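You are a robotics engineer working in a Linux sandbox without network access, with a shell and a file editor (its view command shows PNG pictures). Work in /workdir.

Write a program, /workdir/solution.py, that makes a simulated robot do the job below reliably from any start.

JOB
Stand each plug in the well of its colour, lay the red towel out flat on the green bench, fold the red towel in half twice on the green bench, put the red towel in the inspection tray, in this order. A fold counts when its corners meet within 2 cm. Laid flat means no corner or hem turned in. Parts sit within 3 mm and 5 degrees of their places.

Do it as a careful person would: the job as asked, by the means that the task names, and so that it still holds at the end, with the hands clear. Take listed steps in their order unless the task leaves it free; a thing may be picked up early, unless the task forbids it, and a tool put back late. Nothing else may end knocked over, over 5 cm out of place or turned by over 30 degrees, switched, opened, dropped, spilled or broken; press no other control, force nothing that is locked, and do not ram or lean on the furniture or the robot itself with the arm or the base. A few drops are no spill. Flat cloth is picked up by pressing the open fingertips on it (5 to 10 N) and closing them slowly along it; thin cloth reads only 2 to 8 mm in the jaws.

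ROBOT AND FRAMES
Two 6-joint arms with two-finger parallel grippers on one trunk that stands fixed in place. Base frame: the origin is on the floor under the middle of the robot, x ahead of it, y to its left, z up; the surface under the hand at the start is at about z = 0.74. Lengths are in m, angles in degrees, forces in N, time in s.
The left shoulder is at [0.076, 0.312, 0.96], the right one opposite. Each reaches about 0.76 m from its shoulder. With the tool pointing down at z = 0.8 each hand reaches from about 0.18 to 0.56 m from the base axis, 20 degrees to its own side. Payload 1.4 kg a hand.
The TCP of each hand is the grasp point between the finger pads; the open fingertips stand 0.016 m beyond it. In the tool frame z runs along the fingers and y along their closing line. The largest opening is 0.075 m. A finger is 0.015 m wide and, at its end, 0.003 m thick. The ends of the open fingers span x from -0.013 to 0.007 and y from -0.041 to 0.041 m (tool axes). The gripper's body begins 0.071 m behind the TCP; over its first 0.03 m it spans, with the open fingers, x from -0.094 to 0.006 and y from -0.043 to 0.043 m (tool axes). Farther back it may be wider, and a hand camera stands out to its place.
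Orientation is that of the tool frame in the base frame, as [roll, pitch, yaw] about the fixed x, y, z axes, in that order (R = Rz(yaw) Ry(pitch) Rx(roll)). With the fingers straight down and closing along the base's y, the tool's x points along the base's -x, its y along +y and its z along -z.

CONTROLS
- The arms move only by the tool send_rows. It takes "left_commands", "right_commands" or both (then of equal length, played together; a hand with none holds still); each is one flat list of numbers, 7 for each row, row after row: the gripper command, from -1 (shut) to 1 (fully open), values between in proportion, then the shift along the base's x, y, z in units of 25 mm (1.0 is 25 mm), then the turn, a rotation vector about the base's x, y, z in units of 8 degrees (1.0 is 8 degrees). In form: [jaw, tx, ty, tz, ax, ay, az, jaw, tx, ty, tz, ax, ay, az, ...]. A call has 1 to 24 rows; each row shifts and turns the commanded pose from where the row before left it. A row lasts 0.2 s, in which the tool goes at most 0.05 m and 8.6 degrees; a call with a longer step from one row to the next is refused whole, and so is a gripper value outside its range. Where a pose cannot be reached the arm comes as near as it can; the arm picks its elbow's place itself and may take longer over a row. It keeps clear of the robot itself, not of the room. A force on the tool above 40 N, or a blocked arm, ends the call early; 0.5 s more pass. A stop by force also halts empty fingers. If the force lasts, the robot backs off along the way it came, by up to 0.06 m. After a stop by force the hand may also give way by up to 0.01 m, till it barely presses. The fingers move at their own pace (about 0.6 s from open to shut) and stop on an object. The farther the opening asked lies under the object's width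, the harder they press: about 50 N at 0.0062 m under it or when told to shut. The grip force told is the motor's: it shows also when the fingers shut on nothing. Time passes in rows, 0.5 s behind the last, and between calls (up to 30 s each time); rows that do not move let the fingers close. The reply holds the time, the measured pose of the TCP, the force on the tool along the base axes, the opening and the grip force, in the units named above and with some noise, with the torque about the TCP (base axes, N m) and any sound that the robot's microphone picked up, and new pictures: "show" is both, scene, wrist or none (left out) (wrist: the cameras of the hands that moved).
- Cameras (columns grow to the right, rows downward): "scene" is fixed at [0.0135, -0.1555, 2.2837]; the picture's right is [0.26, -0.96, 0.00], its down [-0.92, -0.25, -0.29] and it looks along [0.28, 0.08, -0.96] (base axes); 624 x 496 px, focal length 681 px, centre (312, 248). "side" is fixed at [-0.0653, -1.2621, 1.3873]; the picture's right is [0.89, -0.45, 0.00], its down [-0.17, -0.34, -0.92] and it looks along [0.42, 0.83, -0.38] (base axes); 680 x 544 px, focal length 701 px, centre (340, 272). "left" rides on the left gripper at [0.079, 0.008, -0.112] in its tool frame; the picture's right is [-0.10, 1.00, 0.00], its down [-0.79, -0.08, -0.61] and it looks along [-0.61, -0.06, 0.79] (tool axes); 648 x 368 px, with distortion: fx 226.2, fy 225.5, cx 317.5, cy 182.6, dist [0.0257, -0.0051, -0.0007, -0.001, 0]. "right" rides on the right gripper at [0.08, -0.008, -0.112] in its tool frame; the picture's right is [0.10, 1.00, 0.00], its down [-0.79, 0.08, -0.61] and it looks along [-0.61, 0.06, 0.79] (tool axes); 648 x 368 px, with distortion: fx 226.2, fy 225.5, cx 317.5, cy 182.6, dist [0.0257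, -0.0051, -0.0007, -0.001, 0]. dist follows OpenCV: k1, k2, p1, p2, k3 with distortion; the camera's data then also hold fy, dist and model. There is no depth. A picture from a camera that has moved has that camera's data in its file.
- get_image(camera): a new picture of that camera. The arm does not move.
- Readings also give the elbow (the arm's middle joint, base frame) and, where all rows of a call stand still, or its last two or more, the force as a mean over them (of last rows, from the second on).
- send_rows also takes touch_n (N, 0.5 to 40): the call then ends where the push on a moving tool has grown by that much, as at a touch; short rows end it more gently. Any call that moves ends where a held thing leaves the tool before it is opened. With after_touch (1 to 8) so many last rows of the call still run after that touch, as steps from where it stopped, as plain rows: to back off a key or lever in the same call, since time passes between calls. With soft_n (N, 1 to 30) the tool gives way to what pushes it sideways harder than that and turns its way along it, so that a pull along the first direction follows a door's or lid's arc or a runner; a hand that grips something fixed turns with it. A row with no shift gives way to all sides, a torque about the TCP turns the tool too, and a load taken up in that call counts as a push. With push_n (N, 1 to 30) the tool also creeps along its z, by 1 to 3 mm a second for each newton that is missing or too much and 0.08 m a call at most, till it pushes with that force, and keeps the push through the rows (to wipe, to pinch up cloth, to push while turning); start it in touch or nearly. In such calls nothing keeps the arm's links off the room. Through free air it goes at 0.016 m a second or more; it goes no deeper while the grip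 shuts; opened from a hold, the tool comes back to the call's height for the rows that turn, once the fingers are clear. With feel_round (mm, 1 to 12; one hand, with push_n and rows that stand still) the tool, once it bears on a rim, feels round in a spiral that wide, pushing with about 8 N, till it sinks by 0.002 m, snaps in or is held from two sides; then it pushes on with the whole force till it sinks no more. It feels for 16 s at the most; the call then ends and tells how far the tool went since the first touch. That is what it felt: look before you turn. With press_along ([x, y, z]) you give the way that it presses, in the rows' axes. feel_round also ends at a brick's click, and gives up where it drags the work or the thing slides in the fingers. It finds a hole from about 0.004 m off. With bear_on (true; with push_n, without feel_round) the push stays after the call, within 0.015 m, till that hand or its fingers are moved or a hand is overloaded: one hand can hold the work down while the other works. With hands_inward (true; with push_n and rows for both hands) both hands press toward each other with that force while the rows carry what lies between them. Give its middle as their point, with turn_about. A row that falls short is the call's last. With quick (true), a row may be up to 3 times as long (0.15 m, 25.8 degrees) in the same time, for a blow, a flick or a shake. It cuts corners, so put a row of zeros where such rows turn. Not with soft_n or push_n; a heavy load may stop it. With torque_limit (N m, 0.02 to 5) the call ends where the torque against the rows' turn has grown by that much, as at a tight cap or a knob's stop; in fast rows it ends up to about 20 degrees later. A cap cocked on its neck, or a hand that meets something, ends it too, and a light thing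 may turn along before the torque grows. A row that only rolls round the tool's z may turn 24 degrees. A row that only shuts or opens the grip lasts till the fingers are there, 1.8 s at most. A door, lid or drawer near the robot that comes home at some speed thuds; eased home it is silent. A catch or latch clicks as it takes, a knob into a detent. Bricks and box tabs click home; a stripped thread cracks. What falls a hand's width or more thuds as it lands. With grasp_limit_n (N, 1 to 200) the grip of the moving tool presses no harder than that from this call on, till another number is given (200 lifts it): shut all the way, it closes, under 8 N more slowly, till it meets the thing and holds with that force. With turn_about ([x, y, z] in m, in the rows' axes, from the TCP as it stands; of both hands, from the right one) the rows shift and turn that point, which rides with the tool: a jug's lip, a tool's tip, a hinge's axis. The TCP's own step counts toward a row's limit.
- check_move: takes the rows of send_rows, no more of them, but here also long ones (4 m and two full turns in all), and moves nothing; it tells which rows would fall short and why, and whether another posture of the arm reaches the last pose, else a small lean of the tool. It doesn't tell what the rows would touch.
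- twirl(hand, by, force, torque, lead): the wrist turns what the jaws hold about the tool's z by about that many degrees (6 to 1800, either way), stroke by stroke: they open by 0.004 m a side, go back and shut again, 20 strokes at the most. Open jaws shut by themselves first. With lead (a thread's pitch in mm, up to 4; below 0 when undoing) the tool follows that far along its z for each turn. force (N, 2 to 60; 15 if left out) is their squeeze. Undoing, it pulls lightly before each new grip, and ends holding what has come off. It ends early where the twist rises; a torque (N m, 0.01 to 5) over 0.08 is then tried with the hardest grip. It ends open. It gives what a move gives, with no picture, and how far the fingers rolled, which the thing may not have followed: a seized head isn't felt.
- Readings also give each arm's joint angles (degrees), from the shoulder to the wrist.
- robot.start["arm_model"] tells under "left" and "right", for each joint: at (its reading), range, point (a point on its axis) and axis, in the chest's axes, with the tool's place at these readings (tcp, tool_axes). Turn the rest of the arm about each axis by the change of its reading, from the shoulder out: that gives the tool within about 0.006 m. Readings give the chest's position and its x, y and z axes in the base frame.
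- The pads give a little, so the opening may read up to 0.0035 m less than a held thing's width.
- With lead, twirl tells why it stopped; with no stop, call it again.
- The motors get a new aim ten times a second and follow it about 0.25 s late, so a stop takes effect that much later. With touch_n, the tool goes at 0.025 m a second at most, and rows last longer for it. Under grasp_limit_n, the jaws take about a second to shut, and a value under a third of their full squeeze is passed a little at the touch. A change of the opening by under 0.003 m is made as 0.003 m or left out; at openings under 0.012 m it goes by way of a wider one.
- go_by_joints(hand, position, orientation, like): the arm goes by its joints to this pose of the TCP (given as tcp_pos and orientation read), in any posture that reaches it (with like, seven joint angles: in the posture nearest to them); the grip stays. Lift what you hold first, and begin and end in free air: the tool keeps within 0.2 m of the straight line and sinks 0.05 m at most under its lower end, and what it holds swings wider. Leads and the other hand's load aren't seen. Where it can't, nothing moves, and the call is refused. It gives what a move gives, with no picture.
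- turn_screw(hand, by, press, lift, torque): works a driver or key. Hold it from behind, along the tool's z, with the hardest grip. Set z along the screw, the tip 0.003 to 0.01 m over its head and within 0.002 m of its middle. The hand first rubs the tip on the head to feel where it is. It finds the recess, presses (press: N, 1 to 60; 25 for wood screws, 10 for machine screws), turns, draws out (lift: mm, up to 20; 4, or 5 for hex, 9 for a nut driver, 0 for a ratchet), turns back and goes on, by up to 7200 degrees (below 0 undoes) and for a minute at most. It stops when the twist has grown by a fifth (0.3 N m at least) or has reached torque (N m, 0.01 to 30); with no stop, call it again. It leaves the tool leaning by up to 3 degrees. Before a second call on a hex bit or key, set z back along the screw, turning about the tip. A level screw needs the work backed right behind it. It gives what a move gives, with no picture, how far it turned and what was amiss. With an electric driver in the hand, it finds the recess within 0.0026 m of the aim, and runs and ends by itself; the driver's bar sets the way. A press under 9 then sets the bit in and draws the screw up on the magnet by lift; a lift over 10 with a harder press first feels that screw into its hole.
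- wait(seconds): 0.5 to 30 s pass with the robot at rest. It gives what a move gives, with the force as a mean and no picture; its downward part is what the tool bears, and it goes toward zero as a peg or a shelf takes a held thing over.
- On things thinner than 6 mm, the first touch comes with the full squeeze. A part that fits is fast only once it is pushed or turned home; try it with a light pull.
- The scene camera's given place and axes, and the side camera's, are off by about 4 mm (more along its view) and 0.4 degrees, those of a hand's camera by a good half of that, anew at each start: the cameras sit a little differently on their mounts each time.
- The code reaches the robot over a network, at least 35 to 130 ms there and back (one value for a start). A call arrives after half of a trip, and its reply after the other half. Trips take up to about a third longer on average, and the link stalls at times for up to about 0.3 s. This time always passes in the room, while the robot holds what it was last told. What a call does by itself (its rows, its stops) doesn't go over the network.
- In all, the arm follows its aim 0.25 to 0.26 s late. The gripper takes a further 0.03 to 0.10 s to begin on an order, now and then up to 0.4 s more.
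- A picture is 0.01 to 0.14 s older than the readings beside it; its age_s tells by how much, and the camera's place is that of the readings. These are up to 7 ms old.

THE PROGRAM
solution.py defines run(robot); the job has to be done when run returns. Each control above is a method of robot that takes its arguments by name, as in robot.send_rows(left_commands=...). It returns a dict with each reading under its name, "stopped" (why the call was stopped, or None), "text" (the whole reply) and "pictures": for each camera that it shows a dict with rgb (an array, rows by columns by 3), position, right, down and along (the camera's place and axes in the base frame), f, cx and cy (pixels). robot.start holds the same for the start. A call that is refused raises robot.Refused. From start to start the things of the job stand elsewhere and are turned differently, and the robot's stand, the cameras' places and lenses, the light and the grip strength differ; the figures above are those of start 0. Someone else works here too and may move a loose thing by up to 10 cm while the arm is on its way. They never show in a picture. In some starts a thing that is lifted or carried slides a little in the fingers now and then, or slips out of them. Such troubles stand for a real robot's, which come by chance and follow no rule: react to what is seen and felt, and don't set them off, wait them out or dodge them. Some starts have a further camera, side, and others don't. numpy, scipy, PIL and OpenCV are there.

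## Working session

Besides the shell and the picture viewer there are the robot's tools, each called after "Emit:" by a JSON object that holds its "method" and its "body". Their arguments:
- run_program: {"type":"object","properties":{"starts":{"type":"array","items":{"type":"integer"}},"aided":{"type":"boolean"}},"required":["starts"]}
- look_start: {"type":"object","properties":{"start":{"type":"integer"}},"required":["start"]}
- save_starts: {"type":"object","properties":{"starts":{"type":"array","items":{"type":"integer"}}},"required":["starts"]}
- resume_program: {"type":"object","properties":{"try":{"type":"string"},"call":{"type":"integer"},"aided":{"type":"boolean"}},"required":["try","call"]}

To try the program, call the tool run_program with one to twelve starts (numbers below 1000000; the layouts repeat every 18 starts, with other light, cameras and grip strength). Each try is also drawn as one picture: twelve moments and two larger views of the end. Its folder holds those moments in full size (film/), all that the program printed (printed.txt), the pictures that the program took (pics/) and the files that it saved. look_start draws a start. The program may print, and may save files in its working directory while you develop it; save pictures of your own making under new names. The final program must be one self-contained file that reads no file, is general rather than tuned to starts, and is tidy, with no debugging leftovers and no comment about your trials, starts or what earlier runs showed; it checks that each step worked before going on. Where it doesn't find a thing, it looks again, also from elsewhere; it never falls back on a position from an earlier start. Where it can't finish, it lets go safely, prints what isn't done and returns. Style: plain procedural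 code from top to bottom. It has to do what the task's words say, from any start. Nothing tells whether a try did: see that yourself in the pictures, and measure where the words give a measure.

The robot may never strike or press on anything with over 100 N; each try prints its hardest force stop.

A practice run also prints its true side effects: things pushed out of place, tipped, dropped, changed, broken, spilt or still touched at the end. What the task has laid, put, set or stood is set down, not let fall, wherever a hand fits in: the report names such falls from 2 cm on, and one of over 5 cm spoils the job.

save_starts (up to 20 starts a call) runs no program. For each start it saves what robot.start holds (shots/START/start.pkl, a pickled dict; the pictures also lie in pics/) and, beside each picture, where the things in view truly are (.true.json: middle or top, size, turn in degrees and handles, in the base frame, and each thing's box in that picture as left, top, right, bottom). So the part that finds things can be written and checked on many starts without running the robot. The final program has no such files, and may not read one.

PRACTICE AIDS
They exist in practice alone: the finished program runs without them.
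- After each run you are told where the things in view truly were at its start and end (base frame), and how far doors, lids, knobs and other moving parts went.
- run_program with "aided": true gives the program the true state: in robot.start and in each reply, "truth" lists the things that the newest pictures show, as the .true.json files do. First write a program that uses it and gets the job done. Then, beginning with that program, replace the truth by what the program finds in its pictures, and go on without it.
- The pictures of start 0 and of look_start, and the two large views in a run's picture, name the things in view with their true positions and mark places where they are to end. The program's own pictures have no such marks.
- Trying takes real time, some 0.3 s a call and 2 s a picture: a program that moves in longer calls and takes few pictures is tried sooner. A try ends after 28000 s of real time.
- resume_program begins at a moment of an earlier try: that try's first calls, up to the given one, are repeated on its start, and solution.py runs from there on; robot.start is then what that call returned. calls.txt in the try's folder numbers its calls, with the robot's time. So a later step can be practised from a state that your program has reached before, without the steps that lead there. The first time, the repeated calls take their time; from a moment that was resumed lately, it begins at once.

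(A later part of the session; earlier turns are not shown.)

```bash
cd /workdir; cat src/50_calibrate.py src/55_handles.py
```

```text
# ---------------------------------------------------------------- the hand cameras, which also calibrate the arms

def gripper_mask(view, place, axes, opening):
    mask = np.zeros(view.light.shape, np.uint8)
    body = np.array([[x, y, z] for x, z in ((0.008, -0.060), (-0.094, -0.060), (0.008, -0.13)) for y in (-0.048, 0.048)])
    for corners in (finger_corners(opening, -1), finger_corners(opening, 1), body):
        pixels = np.clip(project(view, place + corners @ axes.T), -2000, 2000)
        cv2.fillConvexPoly(mask, cv2.convexHull(pixels.astype(np.int32)), 1)
    return mask > 0


def camera_slopes(job, hand, q):
    """How the camera's place and turn depend on the arm's errors."""
    errors = job.arms[hand].errors
    place, axes = camera_pose(job, hand, q, errors)
    moved = [camera_pose(job, hand, q, errors + 1e-4 * step) for step in np.eye(len(errors))]
    return np.stack([np.r_[p - place, rotation_vector(a @ axes.T)] for p, a in moved], 1) / 1e-4


def rough_turn(view, edge_sets, pivot):
    """The turn of the camera about the fingertips that best lays the model edges on those in the picture."""
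    smooth = {edges.colour: cv2.GaussianBlur(getattr(view, edges.colour), (0, 0), 2) for edges in edge_sets}
    best = (-np.inf, None)
    for turn in itertools.product(np.arange(-9, 9.1, 1.5), np.arange(-9, 9.1, 1.5), (-3, -1, 1, 3)):
        turn = np.radians(turn)
        change = np.r_[np.cross(turn, view.place - pivot), turn]
        score = -200 * turn @ turn
        for edges in edge_sets:
            _, pixels, across = edge_pixels(nudged(view, change), edges)
            if len(pixels):
                rise = np.diff(sample(smooth[edges.colour], np.stack([pixels - 5 * across, pixels + 5 * across], 1)))
                score += np.sum(np.maximum(rise[:, 0], 0) * (sample(view.hidden, pixels) < 0.5))
        best = max(best, (score, change), key=lambda entry: entry[0])
    return best[1]


def hand_view(job, hand, reply=None):
    """A picture from a hand's camera. The edges of the bench and the rack in it fix where that camera truly is,
    and improve the estimate of the arm's errors. view.tool is the true pose of the tool."""
    picture = (reply or job.robot.get_image(camera=hand))["pictures"][hand]
    arm, q = job.arms[hand], read_joints(job, hand)
    view = add_colours(raw_view(picture))
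    view.place, view.axes = camera_pose(job, hand, q, arm.errors)
    place, axes = true_pose(job, hand, q)
    view.gripper = gripper_mask(view, place, axes, job.reply[hand + "_grip_width"])
    view.hidden = (grown(view.gripper, 4) | arm_mask(job, view, other_hand(hand)) | stand_mask(job, view)).astype(np.float32)
    edge_sets = [bench_edges()]
    if job.rack is not None:
        edge_sets += [rack_edges(job.rack)] + [well_edges(job.rack, [c]) for c in COLOURS if c not in job.seated]
    slopes = camera_slopes(job, hand, q)
    doubt = slopes @ arm.doubt @ slopes.T + np.diag([0.0012] * 3 + [0.004] * 3) ** 2
    unsure = np.trace(doubt[3:, 3:]) > 0.025 ** 2
    start = rough_turn(view, edge_sets[:2], place) if unsure else None
    change, left, view.agreeing = fit_edges(lambda change: nudged(view, change), lambda _: edge_sets, doubt,
                                            (12, 7, 4, 2.5) if unsure else (7, 4, 2.5), start)
    surprise = change @ np.linalg.solve(doubt, change)
    note("view", hand, "agree", view.agreeing, "surprise", round(surprise, 1), change[:3] * 1000, np.degrees(change[3:]))  #DEV
    if view.agreeing >= 15 and surprise < 40:
        gain = arm.doubt @ slopes.T @ np.linalg.inv(doubt)
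        arm.errors = arm.errors + gain @ change
        arm.doubt = arm.doubt - gain @ (doubt - left) @ gain.T
        view = nudged(view, change)
    else:
        view.agreeing = 0
    axes = view.axes @ (rotation(arm.errors[15:18]) @ arm.mount_axes).T
    view.tool = view.place - axes @ (arm.mount_place + arm.errors[12:15]), axes
    dev_view(job, hand, view, picture)  #DEV
    return view


def finger_tip(view, pixel):
    """The end of the dark finger near this pixel, or None if the background hides it."""
    offsets = np.stack(np.meshgrid(np.arange(-10, 10.1, 0.25), np.arange(-10, 16.1, 0.25)), -1)
    patch = sample(view.light, pixel + offsets)
    dark, bright = np.percentile(patch[-24:], 15), np.median(patch[:12])
    if bright < 1.6 * dark or patch[:12].min() < (dark + bright) / 2:
        return None
    finger = blobs(patch < (dark + bright) / 2)[0]
    top = np.argmax(finger.sum(1) >= 8)
    if not 8 < top < 72 or finger[top + 12].sum() > 36:
        return None
    return pixel + offsets[top:top + 6][finger[top:top + 6]].mean(0)


def fit_mount(job, hand, view):
    """Improve the estimate of the camera's mount by where it sees the fingertips. Returns how many it saw."""
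    arm, seen = job.arms[hand], 0
    for side in (-1, 1):
        tip = np.array([0.0052, side * (job.reply[hand + "_grip_width"] / 2 + 0.002), TIP])

        def expected(errors):
            mounted = {"place": arm.mount_place + errors[12:15], "axes": rotation(errors[15:18]) @ arm.mount_axes}
            return project(Record(**{**vars(view), **mounted}), tip)

        pixel = expected(arm.errors)
        found = finger_tip(view, pixel)
        if found is not None:
            slopes = np.stack([expected(arm.errors + 1e-4 * step) - pixel for step in np.eye(len(arm.errors))], 1) / 1e-4
            doubt = slopes @ arm.doubt @ slopes.T + 0.5 ** 2 * np.eye(2)
            note("  tip", hand, side, found - pixel)  #DEV
            if (found - pixel) @ np.linalg.solve(doubt, found - pixel) < 20:
                gain = arm.doubt @ slopes.T @ np.linalg.inv(doubt)
                arm.errors, arm.doubt = arm.errors + gain @ (found - pixel), arm.doubt - gain @ slopes @ arm.doubt
                seen += 1
    return seen


def calibrate(job, hand):
    """Look at the bench from poses all over the arm's range, to learn its errors and its camera's mount."""
    base, good = arm_base(job, hand), 0
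    for x, y, turn in ((-0.22, 0.15, 0), (-0.25, 0.36, 40), (-0.10, 0.36, -30), (-0.12, 0.0, 35), (-0.25, -0.10, -40),
                       (-0.22, -0.32, 10), (-0.10, -0.32, -35), (-0.30, 0.10, 70)):
        out, distance = heading([x, y] - base[:2]), length([x, y] - base[:2])
        place = at_height(base + direction(out) * np.clip(distance, 0.27, 0.52), 0.17)
        axes = tool_axes(out / 2 + np.radians(turn), np.radians(np.interp(distance, [0.3, 0.52], [5, 35])), out)
        q = motor_joints(job, hand, place, axes)
        if distance < 0.75 and slack(q) > 3 and room(job, hand, q) > 0.025:
            swing(job, hand, q, rest=1)
            view = hand_view(job, hand)
            fit_mount(job, hand, view)
            good += view.agreeing > 50
    note("calibrated", hand, good, np.degrees(job.arms[hand].errors[:9]), job.arms[hand].errors[9:15] * 1000)  #DEV
    return good >= 2


def find_leaflet(view):
    """The leaning leaflet at the back of the bench: the middle of its foot, its axes and half its width; or None."""
    points = map_points()
    taken = (top_view(view, view.bench) < 0.5) & (top_view(view, view.red) < 0.5) & (top_view(view, view.light) > 0)
    pale = top_view(view, view.light) > 1.15 * np.median(view.light[view.bench > 0.6])
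    paper = taken & pale & np.all(np.abs(points[..., :2]) < BENCH_HALF - 0.01, -1) & (points[..., 0] > -0.08)
    parts = [part for part in blobs(grown(shrunk(grown(paper, 2), 5), 3)) if part.sum() * CELL ** 2 > 0.02]
    if not parts:
        return None
    columns = np.flatnonzero(parts[0].any(0))
    front = map_place(np.stack([parts[0].argmax(0)[columns], columns], 1))
    best = max(((np.abs(front @ direction(yaw)[:2] - offset) < 0.004).sum(), yaw, offset)
               for yaw in np.radians(np.arange(-30, 30.1, 1)) for offset in np.sort(front @ direction(yaw)[:2])[:40:8])
    _, yaw, offset = best
    across = front[np.abs(front @ direction(yaw)[:2] - offset) < 0.006] @ direction(yaw + np.pi / 2)[:2]
    foot = offset * direction(yaw) + (across.min() + across.max()) / 2 * direction(yaw + np.pi / 2)
    return Record(foot=foot, axes=rotation(EZ * yaw) @ rotation(EY * np.radians(27)),
                  half=max(0.215, np.ptp(across) / 2))


def survey(job):
    """Find the bench, the tray and the leaflet, and calibrate both arms against them."""
    for attempt in range(4):
        if find_bench(job):
            break
        for hand in HANDS:
            park(job, hand, away=True)
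    else:
        raise Trouble("the bench was not found")
    everywhere = map_points()[::25, ::25].reshape(-1, 3)
    everywhere = everywhere[np.all(np.abs(everywhere[:, :2]) < BENCH_HALF, 1)]
    for attempt in range(4):
        for hand in HANDS:
            park(job, hand, everywhere if attempt % 2 == 0 else None, away=attempt % 2 == 1)
        view = scene_view(job)
        job.rack, job.leaflet = find_rack(view), find_leaflet(view)
        if job.rack is not None:
            break
    else:
        raise Trouble("the tray was not found")
    note("rack", job.rack, "leaflet", job.leaflet and (job.leaflet.foot, job.leaflet.half))  #DEV
    return view


def new_job(robot):
    return Record(robot=robot, reply=robot.start, origin=BENCH_Z * EZ, frame=np.eye(3), scene=None, rack=None,
                  leaflet=None, plugs={}, seated=set(), confirmed=set(), tries=dict.fromkeys(COLOURS, 0), towel_map=None,
                  arms={hand: new_arm(robot.start, hand) for hand in HANDS})


# ---------------------------------------------------------------- seeing the plugs

def ramp(values, zero, one):
    return np.clip((values - zero) / (one - zero), 0, 1)


def handle_shades(view):
    """For each colour, how much each pixel looks like the handle of that plug."""
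    red, green, blue = np.moveaxis(view.soft, -1, 0) / (3 * view.light + 12)
    greenness, on_bench = green - (red + blue) / 2, view.bench > 0.6
    usual_light, usual_green = (np.median(chart[on_bench]) if on_bench.sum() > 500 else guess
                                for chart, guess in ((view.light, 120.0), (greenness, 0.1)))
    ground = (on_bench & (greenness < usual_green + 0.03) | (view.wood > 0.6) & (blue > 0.18)).astype(np.float32)
    spread = lambda chart: cv2.blur(cv2.blur(chart, (31, 31)), (31, 31))
    bright = view.light * (spread(ground) + 0.03) / (spread(ground * view.light) + 0.03 * usual_light)
    grey = ramp(np.maximum(np.abs(green - red), np.abs(red - blue) * 0.6), 0.065, 0.025)
    warm = (green - blue) / np.maximum(red - blue, 0.02)
    return {"white": grey * ramp(bright, 0.55, 0.85),
            "yellow": ramp(red - blue, 0.12, 0.24) * ramp(warm, 0.52, 0.66) * ramp(warm, 1.3, 1.0),
            "orange": ramp(red - blue, 0.12, 0.26) * ramp(warm, 0.10, 0.24) * ramp(warm, 0.62, 0.50),
            "green": np.maximum(ramp(greenness, usual_green + 0.02, usual_green + 0.09),
                                ramp(np.minimum(green - red, green - blue), 0.02, 0.06) * ramp(bright, 0.65, 0.45)),
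            "blue": ramp(blue - red, 0.04, 0.16) * ramp(blue - green, -0.02, 0.05),
            "black": ramp(bright, 0.85, 0.5) * ramp(length(np.stack([green - red, green - blue], -1)), 0.09, 0.04)}


def handle_scores(view, colour, feet, ups, blur):
    """How well plugs with these feet (middles of their undersides) and axes fit the map of their colour: just inside the
    handle's outline and over its middle, against just outside it. The steel foot is a mirror and counts little,
    but where it lies on its side it has to hide the bench."""
    sight = feet + GRIP_HEIGHT * ups - view.place
    blur = max(blur, 0.0012, 1.1 * length(sight).mean() / view.focal[0])
    side = unit(np.cross(ups, sight))
    fore = np.cross(side, ups)
    fore = fore * -np.sign(np.sum(fore * sight, 1) * np.sum(ups * sight, 1))[:, None]
    arc = np.linspace(0, np.pi, 11)
    outward = np.vstack([np.stack([np.cos(arc), 0.8 * np.sin(arc), 0.8 * np.sin(arc)], 1), np.repeat([-EX, EX], 6, 0)])
    outline = np.vstack([at_height(HANDLE_RADIUS * np.stack([np.cos(arc), np.sin(arc)], 1), PLUG_TOP - 0.0005)]
                        + [[[way * HANDLE_RADIUS, 0, z] for z in np.linspace(0.028, PLUG_TOP - 0.003, 6)] for way in (-1, 1)])
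    middle = np.array([[0, -0.6 * HANDLE_RADIUS, z] for z in np.linspace(0.026, PLUG_TOP - 0.002, 6)])

    def shade_at(shape):
        points = feet[:, None] + shape @ np.stack([side, fore, ups], 1)
        pixels = project(view, points)
        return sample(view.shades[colour], pixels), in_picture(view, pixels) & (sample(view.hidden, pixels) < 0.5), points

    inside, seen_in, _ = shade_at(outline - blur * outward)
    outside, seen_out, points = shade_at(outline + blur * outward)
    far, seen_far, _ = shade_at(outline + (2 * blur + 0.001) * outward)
    body, seen_body, _ = shade_at(middle)
    off_foot = length(np.cross(unit(points - view.place), (feet + FOOT_TOP * ups - view.place)[:, None]))
    weight = 0.2 + 0.8 * ramp(off_foot - FOOT_RADIUS[colour], -0.003, 0.001)
    seen = weight * (seen_in & seen_out)
    rim = np.sum((inside - (outside + np.where(seen_far, far, outside)) / 2) * seen, 1)
    rim /= np.maximum(seen.sum(1), 0.65 * weight.sum(1))
    shine = FOOT_RADIUS[colour] * unit(np.cross(np.cross(ups, EZ - unit(sight)), ups))
    steel = project(view, (feet + shine)[:, None] + ups[:, None] * [[0.005], [0.010], [0.015]])
    bare = np.maximum(ramp(sample(view.bench, steel), 0.4, 0.8), sample(view.shades[colour], steel) * (colour in COLOURS[1:5]))
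    return (rim * (0.3 + 0.7 * np.sum(body * seen_body, 1) / np.maximum(seen_body.sum(1), 4))
            * (1 - 0.5 * bare.mean(1) * ramp(ups[:, 2], 0.8, 0.5)))


def fit_plug(views, colour, guess, spread, rough=False):
    """The best fit of a plug to some views. The guess is of its handle's middle (x, y, z), its tilt, and the heading
    of that tilt; the spread tells how far each of these may be off."""
    guess, spread = np.array(guess, float), np.array(spread, float)
    while True:
        counts = np.select([spread == 0, spread > 2], [1, 19], 9 if np.count_nonzero(spread) < 4 else 5)
        grid = np.stack(np.meshgrid(*[np.linspace(-1, 1, n) for n in counts]), -1).reshape(-1, 5)
        trials = guess + grid * spread
        tilt, turn = trials[:, 3:].T
        ups = np.stack([np.sin(tilt) * np.cos(turn), np.sin(tilt) * np.sin(turn), np.cos(tilt)], 1)
        feet = trials[:, :3] - GRIP_HEIGHT * ups
        scores = np.mean([handle_scores(view, colour, feet, ups, spread[0] / 5) for view in views], 0)
        best = np.argmax(scores - 0.001 * length(grid))
        if rough or spread[0] < 0.001:
            return Record(score=scores[best], foot=feet[best], up=ups[best])
        guess, spread = trials[best], spread * 2.5 / np.maximum(counts - 1, 1)


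def handle_middle(plug):
    return plug.foot + GRIP_HEIGHT * plug.up


def handle_peaks(view, colour):
    """Pixels in the midst of the patches of a colour, and half the widths of those patches as angles."""
    depth = cv2.distanceTransform((view.shades[colour] > 0.5).astype(np.uint8), cv2.DIST_L2, 3)
    peaks = np.argwhere((view.hidden < 0.5) & (depth > 0) & (depth == cv2.dilate(depth, disc(3))))
    return peaks[:, ::-1], depth[tuple(peaks.T)] / view.focal[0]


def handle_sized(view, places, widths):
    size = widths * ((places - view.place) @ view.axes[:, 2]) / HANDLE_RADIUS
    return (size > 0.4) & (size < 3) & np.all(np.abs(places[..., :2]) < BENCH_HALF + 0.02, -1)


def distinct(places, gap):
    return places[np.sort(np.unique(np.round(places / gap), axis=0, return_index=True)[1])]


def printed_mask(job, view):
    """Where the view shows the rack and the leaflet, whose print looks like plugs."""
    corners = np.array([[-1, -1], [-1, 1], [1, 1], [1, -1]])
    shapes = [in_rack(job.rack, at_height(corners * (RACK_HALF + 0.004), RACK_TOP))]
    if job.leaflet is not None:
        face = np.array([[0, y * job.leaflet.half, 0.155 * (1 + z)] for y, z in corners])
        shapes.append(job.leaflet.foot + face @ job.leaflet.axes.T)
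    return np.any([shape_mask(view, shape) for shape in shapes], 0)


def plugs_in(job, view, colours, lying=False):
    """The best fit in one view for each of the plugs of these colours, taken to stand or to lie on the bench."""
    printed, found = printed_mask(job, view), {}
    for colour in sorted(colours, key=lambda colour: colour in ("white", "black")):
        pixels, widths = handle_peaks(view, colour)
        if len(pixels) == 0:
            continue
        places = on_plane(view, pixels, LYING_HEIGHT if lying else GRIP_HEIGHT)
        places = distinct(places[handle_sized(view, places, widths) & ~printed[tuple(pixels.T[::-1])]], 0.008)
        guesses = [[*place, lying * LYING_TILT[colour], 0] for place in places if tray_height(job, place, 0.002) < RACK_TOP]
        spread = [0.016, 0.016, 0, 0, lying * np.pi]
        guesses.sort(key=lambda guess: -fit_plug([view], colour, guess, spread, rough=True).score)
        fits = [fit_plug([view], colour, guess, spread) for guess in guesses[:4]]
        fits = [fit for fit in fits if fit.score > 0.3 and np.all(np.abs(fit.foot[:2]) < BENCH_HALF + 0.005)
                and all(length(fit.foot - other.foot) > 0.024 or fit.score > other.score + 0.2 for other in found.values())]
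        if fits:
            found[colour] = max(fits, key=lambda fit: fit.score)
    return found


def plug_in_two(job, views, colour, near):
    """The best fit of a plug where two views both show its colour: standing, lying, or propped on towel or tray."""
    (first, first_widths), (second, second_widths) = (handle_peaks(view, colour) for view in views)
    if len(first) == 0 or len(second) == 0:
        return None
    one, two = rays(views[0], first)[:, None], rays(views[1], second)[None]
    base, normal = views[1].place - views[0].place, np.cross(one, two)
    on_one, on_two = (view.place + ray * (np.sum(np.cross(base, other) * normal, -1) / (length(normal) ** 2 + 1e-9))[..., None]
                      for view, ray, other in zip(views, (one, two), (two, one)))
    places = (on_one + on_two) / 2
    places = places[(length(on_one - on_two) < 0.014) & (places[..., 2] < 0.12) & (leaflet_distance(job, places) > 0.01)
                    & (places[..., 2] > tray_height(job, places, 0.002) + 0.003)
                    & handle_sized(views[0], places, first_widths[:, None]) & handle_sized(views[1], places, second_widths)]
    searches, by_towel = [], grown(job.towel_map, 10)
    for x, y, z in distinct(places[np.argsort(length(places - near))], 0.012)[:12]:
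        ground = float(tray_height(job, [x, y]))
        if z > 0.022:
            searches.append((0, [x, y, max(z, GRIP_HEIGHT), 0, 0], [0.014, 0.014, 0.014, 0, 0]))
        if z < ground + 0.022:
            searches.append((0, [x, y, ground + LYING_HEIGHT, LYING_TILT[colour], 0], [0.02, 0.02, 0, 0, np.pi]))
        if map_value(by_towel, [x, y]) > 0.5 or tray_height(job, [x, y], 0.03) == RACK_TOP:
            searches.append((0.12, [x, y, z, 1.0, 0], [0.012, 0.012, 0.012, 0.7, np.pi]))
    searches.sort(key=lambda search: search[0] - fit_plug(views, colour, *search[1:], rough=True).score)
    fits = [(doubt, fit_plug(views, colour, *search)) for doubt, *search in searches[:5]]
    return max(fits, key=lambda entry: entry[1].score - entry[0])[1] if fits else None


def fit_foot(view, colour, foot, up, spread):
    """Where the foot of a held plug is, from the near arcs of its two rims, given a guess and its spread along x, y, z."""
    toward = unit(np.cross(up, np.cross(view.place - foot, up)))
    arc = np.array([np.cos(a) * toward + np.sin(a) * np.cross(up, toward) for a in np.radians(np.arange(-72, 73, 6))])
    radius = FOOT_RADIUS[colour]
    rims = [(radius - 0.0008) * arc + FOOT_TOP * up, (radius - 0.0002) * arc + 0.0008 * up]
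    frame = np.stack([toward, np.cross(up, toward), up])
    grid = np.stack(np.meshgrid(np.linspace(-1, 1, 25), np.linspace(-1, 1, 7), np.linspace(-1, 1, 7)), -1).reshape(-1, 3)
    shade = np.log(view.soft + 15)
    off = np.zeros(3)
    for span in (3 * spread, 0.7 * spread):
        offs = off + grid * span
        scores = -0.012 * np.sum((offs / spread) ** 2, 1)
        for lower, rim in enumerate(rims):
            points = foot + (offs @ frame)[:, None] + rim
            pixels = project(view, points)
            outward = unit(project(view, points + 0.001 * arc) - pixels)
            step = sample(shade, pixels - 1.3 * outward) - sample(shade, pixels + 1.3 * outward)
            step = step.mean(-1) if lower else length(step) / np.sqrt(3)
            scores += np.mean(np.tanh(step / 0.6) * (sample(view.gripper, pixels) < 0.5), 1)
        off = offs[np.argmax(scores)]
    return Record(foot=foot + off @ frame, score=scores.max())
```

```bash
cd /workdir; cat src/60_plugs.py src/62_plug_moves.py
```

```text
# ---------------------------------------------------------------- choosing how to hold a plug

def gripper_points(opening):
    """Points all over the fingers, the gripper's body and the camera, in the tool frame."""
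    points = []
    for z in np.linspace(TIP, -0.064, 15):
        back, thick = np.interp(z, [-0.064, TIP], [-0.094, -0.010]), np.interp(z, [-0.064, TIP], [0.027, 0.003])
        points += [[x, side * (opening / 2 + y), z] for x in np.linspace(back, 0.006, 2 + int(-back / 0.006))
                   for y in (0, thick) for side in (-1, 1)]
    points += [[x, y, z] for x in np.linspace(-0.094, 0.006, 9) for y in np.linspace(-0.048, 0.048, 9) for z in (-0.066, -0.10)]
    points += [[x, y, z] for x, z in ((0.066, -0.122), (0.080, -0.111), (0.094, -0.100), (0.102, -0.110), (0.110, -0.121))
               for y in (-0.024, -0.008, 0.008, 0.024)]
    return np.array(points)


def height_chart(job, margin, without=None):
    """Heights of the hard things on the map, each made wider by a margin."""
    points = map_points()
    chart = tray_height(job, points, margin)
    for colour, plug in job.plugs.items():
        if colour != without:
            for along, radius in ((0.005, FOOT_RADIUS[colour]), (FOOT_TOP, FOOT_RADIUS[colour]), (0.04, 0.008), (PLUG_TOP, 0.008)):
                middle = plug.foot + along * plug.up
                covered = length(points[..., :2] - middle[:2]) < radius + margin
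                chart = np.maximum(chart, covered * (middle[2] + radius * length(plug.up[:2])))
    return chart.astype(np.float32)


def surroundings(job, without=None):
    """Height charts of what the gripper must not touch, and of what it had better not."""
    towel = np.minimum(2.5 * CELL * ndimage.distance_transform_edt(job.towel_map) + 0.015, 0.07) * job.towel_map
    return Record(hard=height_chart(job, 0.003, without), points=gripper_points(PLUG_OPENING),
                  soft=np.maximum(height_chart(job, 0.012, without), towel).astype(np.float32))


def pose_cost(job, around, hand, place, axes):
    """How awkward it is to come straight down to this pose; infinite if it cannot be done."""
    low, high = (motor_joints(job, hand, place + rise * EZ, axes) for rise in (0.0, CARRY_RISE))
    spare = min(slack(low), slack(high))
    if spare < 2:
        return np.inf
    gap = min(room(job, hand, low, PLUG_OPENING), room(job, hand, high, PLUG_OPENING))
    points = place + around.points @ axes.T
    if gap < 0.004 or np.min(points[:, 2] - map_value(around.hard, points)) < 0.001:
        return np.inf
    brushed = np.maximum(map_value(around.soft, points) - points[:, 2], 0)
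    return (3 * ramp(spare, 15, 2) + 3 * ramp(gap, 0.03, 0.004) + 12 * np.sqrt(brushed.sum())
            + abs(low[4]) + 0.3 * abs(low[5]))


def grip_place(colour, foot, up, axes):
    """Where the TCP goes to hold a plug by its handle: a little way onto the pads, with the fingertips off the ground."""
    place = foot + GRIP_HEIGHT * up - 0.002 * unit(np.cross(axes[:, 1], up)) * np.sign(axes[:, 2] @ up - 1e-6)
    lowest = min(place[2] + axes[2] @ [x, 0, TIP] for x in (-0.010, 0.006))
    return place + max(foot[2] - FOOT_RADIUS[colour] * length(up[:2]) + 0.003 - lowest, 0) * EZ


def ways_to_hold(job, around, colour, foot, up, choices, yaws=range(0, 360, 15)):
    """For each choice of hand and of lean from the plug's axis, the best way to hold a plug in this pose."""
    tilt, holds = rotation(unit(np.cross(EZ, up)) * np.arccos(up[2])), {}
    for (hand, lean), yaw in itertools.product(choices, yaws):
        axes = tilt @ tool_axes(heading(up) + np.radians(yaw), np.radians(lean))
        if abs(axes[2, 1]) < 0.2 and axes[2, 2] < 0:
            cost = pose_cost(job, around, hand, grip_place(colour, foot, up, axes), axes) + (np.arccos(-axes[2, 2]) / 0.5) ** 2
            if cost < (holds[hand, lean].cost if (hand, lean) in holds else np.inf):
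                holds[hand, lean] = Record(cost=cost, hand=hand, axes=axes, foot=foot, up=up)
    return holds


def free_spots(job, around):
    """Places on the bench with room for a plug and the fingers, those near the wells first."""
    points = map_points()
    taken = (around.soft > 0) | np.any(np.abs(points[..., :2]) > BENCH_HALF - 0.02, -1) | (leaflet_distance(job, points) < 0.05)
    spots = points[::20, ::20][ndimage.distance_transform_edt(~taken)[::20, ::20] * CELL > 0.035]
    return spots[np.argsort(length(spots[:, :2] - job.rack[:2] - [0.10, 0.15]))]


def ways_to_seat(job, around, colour):
    seats = ways_to_hold(job, around, colour, well_place(job.rack, colour) + WELL_FLOOR * EZ, EZ, HOLDS)
    for (_, lean), seat in seats.items():
        seat.cost += (max(lean, 0) / 17) ** 3
    return seats


def plan_plug(job, colour):
    """How to take this plug and where to put it: in its well if one hold will do for both, else on the bench
    where another hold can take it on. None if there is no way."""
    around, plug = surroundings(job, colour), job.plugs[colour]
    takes, seats = ways_to_hold(job, around, colour, plug.foot, plug.up, HOLDS), ways_to_seat(job, around, colour)
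    cheapest = lambda holds: sorted(holds, key=lambda way: holds[way].cost)[:4]
    plans = [Record(cost=takes[way].cost + seats[way].cost + 5 * (plug.up[2] < 1), take=takes[way], put=seats[way], last=True)
             for way in takes if way in seats]
    if takes and seats and all(plan.cost > RELAY_COST + takes[cheapest(takes)[0]].cost + 1 for plan in plans):
        for spot in free_spots(job, around)[:80:2]:
            there = ways_to_hold(job, around, colour, spot, EZ, {*cheapest(takes), *cheapest(seats)}, range(0, 360, 30))
            onward = min([there[way].cost + seats[way].cost for way in cheapest(seats) if way in there] + [np.inf])
            plans += [Record(cost=takes[way].cost + there[way].cost + onward + RELAY_COST, take=takes[way],
                             put=there[way], last=False) for way in cheapest(takes) if way in there and onward < np.inf]
    if seats and not plans and plug.up[2] < 0.7:
        plans = plans_to_turn(job, around, colour)
    return min(plans, key=lambda plan: plan.cost, default=None)


def plans_to_turn(job, around, colour):
    """Ways to lay a fallen plug down elsewhere, so that it can be stood up from there."""
    plug, plans = job.plugs[colour], []
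    takes = ways_to_hold(job, around, colour, plug.foot, plug.up, itertools.product(HANDS, (90, 75, 60, 110, -90, -70, -50, -110)))
    for spot, turn in itertools.product(free_spots(job, around)[:80:4], np.arange(8) * np.pi / 4):
        up = direction(turn)
        foot = spot + FOOT_RADIUS[colour] * EZ - 0.025 * up
        there = ways_to_hold(job, around, colour, foot, up, [*takes, *itertools.product(HANDS, (54, 60))], (0, 180))
        onward = min([there[way].cost for way in there if way[1] in (54, 60)] + [np.inf])
        plans += [Record(cost=takes[way].cost + there[way].cost + onward, take=takes[way], put=there[way], last=False)
                  for way in takes if way in there and onward < np.inf]
    return plans


# ---------------------------------------------------------------- finding the plugs

def loose_colours(job):
    return [colour for colour in COLOURS if colour not in job.seated]


def lost_colours(job):
    return [colour for colour in COLOURS if colour not in job.plugs]


def look_at_bench(job):
    """A picture from above with both arms out of the way; it renews what is known of the rack and the towel."""
    points = map_points()[::20, ::20].reshape(-1, 3)
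    for hand in HANDS:
        park(job, hand, points[np.all(np.abs(points[:, :2]) < BENCH_HALF, 1)])
    view = scene_view(job)
    rack = find_rack(view)
    if rack is not None and max(length(well_place(rack, c) - well_place(job.rack, c)) for c in COLOURS) > 0.003:
        job.rack = rack
        for colour in job.seated:
            job.plugs[colour].foot = well_place(rack, colour) + WELL_FLOOR * EZ
    red = blobs(grown(shrunk(top_view(view, view.red, 0.015) > 0.5, 2), 2))
    job.towel_map = red[0] if red else np.zeros(map_points().shape[:2], bool)
    return view


def viewpoints(job, target):
    """Poses from which a hand's camera sees a place from above, each from another side than those before."""
    options, sights = [], []
    for hand, turn, lean, back in itertools.product(HANDS, range(-135, 136, 45), (10, 30, 50), (0.14, 0.22)):
        out = heading(target - arm_base(job, hand))
        for toward in (out, out + np.radians(turn)):
            axes = tool_axes(out + np.radians(turn), np.radians(lean), toward)
            place = at_height(target, 0.04) - back * axes[:, 2]
            q = motor_joints(job, hand, place, axes)
            if slack(q) > 4 and room(job, hand, q) > 0.02:
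                sight = unit(target - place - axes @ job.arms[hand].mount_place)
                options.append(Record(hand=hand, place=place, axes=axes, q=q, sight=sight, cost=3 * back + 1.5 * sight[2]))
    while options:
        apart = lambda option: min([length(option.sight - sight) for sight in sights] + [0.7])
        best = min(options, key=lambda option: option.cost - 3 * apart(option)
                   + 0.1 * np.abs(option.q - read_joints(job, option.hand)).max())
        sights.append(best.sight)
        options = [option for option in options if apart(option) > 0.25]
        yield best


def note_plug(job, colour, fit):
    """Keep where a plug was found, and whether that is in its well."""
    if fit.up[2] > np.cos(np.radians(14)):
        fit.foot, fit.up = handle_middle(fit) - GRIP_HEIGHT * EZ, EZ
        ground = float(tray_height(job, fit.foot))
        fit.foot[2] = min([ground] + [WELL_FLOOR] * (ground == RACK_TOP), key=lambda floor: abs(floor - fit.foot[2]))
        if length(fit.foot - well_place(job.rack, colour) - WELL_FLOOR * EZ) < 0.005:
            job.seated.add(colour)
    job.plugs[colour] = fit


def inspect(job, target, count=3):
    """Look at a place from several sides for the plugs that are lost."""
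    views = []
    for point in itertools.islice(viewpoints(job, target), count):
        if not lost_colours(job):
            break
        travel(job, point.hand, point.place, point.axes, rest=1)
        views.append(hand_view(job, point.hand))
        for colour in lost_colours(job):
            fits = filter(None, (plug_in_two(job, (earlier, views[-1]), colour, target) for earlier in views[:-1]))
            fit = max(fits, key=lambda fit: fit.score, default=None)
            check_plug(job, colour, fit)  #DEV
            if fit and fit.score > 0.52 and all(length(handle_middle(fit) - handle_middle(other)) > 0.012
                                                for other in job.plugs.values()):
                note_plug(job, colour, fit)


def search_plugs(job, everywhere):
    """Look for the lost plugs where the scene camera shows their colours and round the towel; then, if so told, all over."""
    view = look_at_bench(job)
    leads = [fit.foot for lying in (False, True) for fit in plugs_in(job, view, lost_colours(job), lying).values()]
    if job.towel_map.any():
        leads.append(at_height(map_place(np.argwhere(job.towel_map).mean(0)), 0.0))
    if everywhere:
        leads += [at_height(job.rack, 0.0)] + [np.array([x, y, 0.0]) for x in (-0.25, 0.0) for y in (0.32, 0.0, -0.32)]
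    for i, lead in enumerate(leads):
        if all(length(lead - earlier) > 0.05 for earlier in leads[:i]):
            inspect(job, lead)


# ---------------------------------------------------------------- standing the plugs in their wells

def drift(job, hand, view):
    """How far the tool, as its camera finds it, is from where the arm's model has it."""
    return view.tool[0] - pose(job, hand)[0]


def settle(job, hand, place, axes):
    """Take out the last millimetres that friction leaves."""
    for _ in range(3):
        if length(pose(job, hand)[0] - place) < 0.0008:
            break
        move(job, {hand: [(place, axes)]}, rest=1)


def refit_plug(view, colour, plug):
    """Where a view shows a plug that is about where it was, or None. A flat sight says little about the distance."""
    middle = handle_middle(plug)
    fit = fit_plug([view], colour, [*middle, np.arccos(plug.up[2]), heading(plug.up)], [0.016, 0.016, 0, 0, 0.3 * (plug.up[2] < 1)])
    sight = unit(middle - view.place)
    away = unit(at_height(sight, 0.0))
    fit.foot = fit.foot - away * ((handle_middle(fit) - middle) @ away) * ramp(-sight[2], 0.6, 0.1)
    return fit if fit.score > 0.4 and length(handle_middle(fit) - middle) < 0.012 else None


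def take_plug(job, colour, hold):
    """Look at the plug closely, grip its handle and lift it. Returns its foot in the tool frame, or None."""
    hand, plug = hold.hand, job.plugs.pop(colour)
    job.arms[hand].opening = PLUG_OPENING
    travel(job, hand, grip_place(colour, plug.foot, plug.up, hold.axes) + 0.06 * EZ, hold.axes, rest=1)
    view = hand_view(job, hand)
    fit = refit_plug(view, colour, plug) or (plug if colour in job.confirmed else None)
    job.confirmed.discard(colour)
    check_plug(job, colour, fit)  #DEV
    if fit is None:
        return None
    foot, axes = fit.foot - drift(job, hand, view), rotation(EZ * (heading(fit.up) - heading(plug.up)) * (plug.up[2] < 1)) @ hold.axes
    place = grip_place(colour, foot, fit.up, axes)
    move(job, {hand: [(place + 0.032 * EZ, axes)]}, speed=0.08, rest=1)
    settle(job, hand, place + 0.032 * EZ, axes)
    if move(job, {hand: [(place, axes)]}, speed=0.04, rest=1, touch_n=TOUCH):
        settle(job, hand, place, axes)
    if pose(job, hand)[0][2] - place[2] < 0.008:
        set_jaws(job, hand, 0.0, rows=2)
    place, held = pose(job, hand)
    state(job, hand, "gripped")  #DEV
    width = job.reply[hand + "_grip_width"]
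    if not 0.009 < width < (0.016 if fit.up[2] < 1 else 0.019):
        set_jaws(job, hand, PLUG_OPENING)
        shift(job, hand, 0.07 * EZ)
        if fit.up[2] < 0.3 and abs(width + 0.001 - 2 * FOOT_RADIUS[colour]) < 0.002:
            # The jaws met the foot: the plug lies the other way round.
            job.plugs[colour] = Record(foot=at_height(fit.foot + PLUG_TOP * fit.up, fit.foot[2]), up=fit.up * [-1, -1, 1])
        return None
    job.arms[hand].least_width = 0.007
    shift(job, hand, CARRY_RISE * EZ, speed=0.10)
    return held.T @ (foot - place) * [1, 0, 1]


def carry_plug(job, hold, grip, foot):
    """Bring the held plug over a place, at the height that clears the other things."""
    travel(job, hold.hand, at_height(foot, CARRY_RISE) - hold.axes @ grip, hold.axes, height=0.08, rest=1)


def release_plug(job, hand):
    set_jaws(job, hand, PLUG_OPENING, rows=2)
    shift(job, hand, 0.06 * EZ, speed=0.08, rest=1)


def set_plug_down(job, colour, hold, grip):
    carry_plug(job, hold, grip, hold.foot)
    place = hold.foot - hold.axes @ grip
    move(job, {hold.hand: [(place + 0.02 * EZ, hold.axes)]}, speed=0.08, rest=1)
    move(job, {hold.hand: [(place - 0.008 * EZ, hold.axes)]}, speed=0.025, rest=1, touch_n=TOUCH)
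    state(job, hold.hand, "set down", pose(job, hold.hand)[0] - place)  #DEV
    release_plug(job, hold.hand)
    job.plugs[colour] = Record(foot=hold.foot, up=hold.up)


def well_in_view(job, view, colour):
    """The middle of a well's floor as this view shows it; None if the rack isn't where it was."""
    edges = lambda change: [rack_edges(job.rack + change), well_edges(job.rack + change, loose_colours(job))]
    change, _, agreeing = fit_edges(lambda _: view, edges, np.diag([0.002, 0.002, 0.012]) ** 2, (5, 3, 2))
    note("  rack", agreeing, change * 1000)  #DEV
    return well_place(job.rack + change, colour) + WELL_FLOOR * EZ if agreeing >= 18 else None


def insert_plug(job, colour, hold, grip):
    """Lower the held plug into its well and let go; if it won't go in, keep it and return False."""
    hand, axes, well, depth = hold.hand, hold.axes, hold.foot, RACK_TOP - WELL_FLOOR
    carry_plug(job, hold, grip, well)
    if well_in_view(job, hand_view(job, hand), colour) is None:
        return False
    for attempt in range(4):
        above = well - axes @ grip + (depth + 0.011) * EZ
        move(job, {hand: [(above, axes)]}, speed=0.08, rest=1)
        settle(job, hand, above, axes)
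        view = hand_view(job, hand)
        seen = well_in_view(job, view, colour)
        well = well if seen is None else seen
        tcp, held = view.tool
        fit = fit_foot(view, colour, tcp + held @ grip, EZ, np.array([0.0025, 0.001, 0.001 if attempt else 0.002]))
        check_held(job, hand, colour, view, grip, fit)  #DEV
        grip = held.T @ (fit.foot - tcp) if fit.score > 0.8 else grip
        place = well - held @ grip - drift(job, hand, view)
        settle(job, hand, at_height(place, above[2]), axes)
        move(job, {hand: [(place - 0.002 * EZ, axes)]}, speed=0.025, rest=1, touch_n=TOUCH)
        left = pose(job, hand)[0][2] - place[2]
        state(job, hand, "down", (pose(job, hand)[0] - place) * 1000)  #DEV
        if left > depth / 2 and attempt > 0:
            send(job, {hand: [[jaw(job, hand), 0, 0, 0, 0, 0, 0]] * 3}, push_n=8, feel_round=5, press_along=[0, 0, -1])
            state(job, hand, "felt", (pose(job, hand)[0] - place) * 1000, job.reply["text"][-200:])  #DEV
        if pose(job, hand)[0][2] - place[2] < depth / 2:
            release_plug(job, hand)
            return True
        grip = grip - held.T @ EZ * np.clip(left - depth, -0.002, 0.008)
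        shift(job, hand, 0.025 * EZ, speed=0.05)
    return False


def shows_seated(job, view, colour):
    well = well_place(job.rack, colour) + WELL_FLOOR * EZ
    fit = fit_plug([view], colour, [*well + GRIP_HEIGHT * EZ, 0, 0], [0.008, 0.008, 0, 0, 0])
    check_plug(job, colour, fit, well)  #DEV
    return fit.score > 0.33 and length(fit.foot - well) < 0.006


def move_plug(job, colour, plan):
    """Carry out a plan, and look for the plug again if it isn't where it should be."""
    where = plan.take.foot
    try:
        grip = take_plug(job, colour, plan.take)
        job.tries[colour] += grip is None or plan.last
        if grip is not None and not plan.last:
            set_plug_down(job, colour, plan.put, grip)
        elif grip is not None and insert_plug(job, colour, plan.put, grip):
            where = plan.put.foot
            if shows_seated(job, hand_view(job, plan.put.hand), colour):
                note_plug(job, colour, Record(foot=where, up=EZ))
        elif grip is not None:
            set_plug_down(job, colour, plan.take, grip)
            look_at_bench(job)
    except Slipped:
        note("SLIPPED", colour)  #DEV
        where = at_height(pose(job, plan.take.hand)[0], 0.0)
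        set_jaws(job, plan.take.hand, PLUG_OPENING)
    if colour not in job.plugs:
        inspect(job, where)
        if colour in job.plugs and length(job.plugs[colour].foot - plan.take.foot) < 0.008:
            job.confirmed.add(colour)


def push_tray_out(job):
    """Slide the tray a little away from the robot, with open fingers against the inside of its far rim."""
    start, end = (in_rack(job.rack, [TRAY_AHEAD + TRAY_HALF + ahead, 0, 0.026]) for ahead in (-0.035, 0.018))
    axes = tool_axes(job.rack[2], np.radians(35))
    hand = max(HANDS, key=lambda hand: reach(job, hand, end, axes))
    job.arms[hand].opening = FULL_OPEN
    travel(job, hand, start, axes, rest=1)
    move(job, {hand: [(end, axes)]}, speed=0.03, rest=1)
    move(job, {hand: [(start, axes)]})
    look_at_bench(job)


def next_plug(job):
    """The colour of the plug that is easiest to take and a plan for it, or None."""
    def effort(colour):
        plug = job.plugs[colour]
        takes = ways_to_hold(job, surroundings(job, colour), colour, plug.foot, plug.up, HOLDS, range(0, 360, 45))
        return min([take.cost for take in takes.values()] + [30]) + 2 * job.tries[colour]

    for colour in sorted((colour for colour in loose_colours(job) if colour in job.plugs), key=effort):
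        plan = plan_plug(job, colour)
        if plan is not None:
            note("PLAN", colour, plan.take.hand, plan.cost, plan.take.foot, plan.take.up, plan.put.foot, np.degrees(np.arcsin(-plan.take.axes[2, 0])))  #DEV
            return colour, plan
    return None


def seat_plugs(job):
    view = look_at_bench(job)
    if not all(ways_to_seat(job, surroundings(job), colour) for colour in COLOURS):
        push_tray_out(job)
        view = look_at_bench(job)
    for colour, fit in plugs_in(job, view, lost_colours(job)).items():
        if fit.score > 0.6:
            note_plug(job, colour, fit)
    if lost_colours(job):
        search_plugs(job, everywhere=False)
    stuck = 0
    for _ in range(24):
        choice = next_plug(job)
        if choice is not None:
            move_plug(job, *choice)
        elif not loose_colours(job) or stuck == 1:
            break
        else:
            stuck += 1
            search_plugs(job, everywhere=True)
    if loose_colours(job):
        raise Trouble("not in their wells: the %s plugs" % ", ".join(loose_colours(job)))
```

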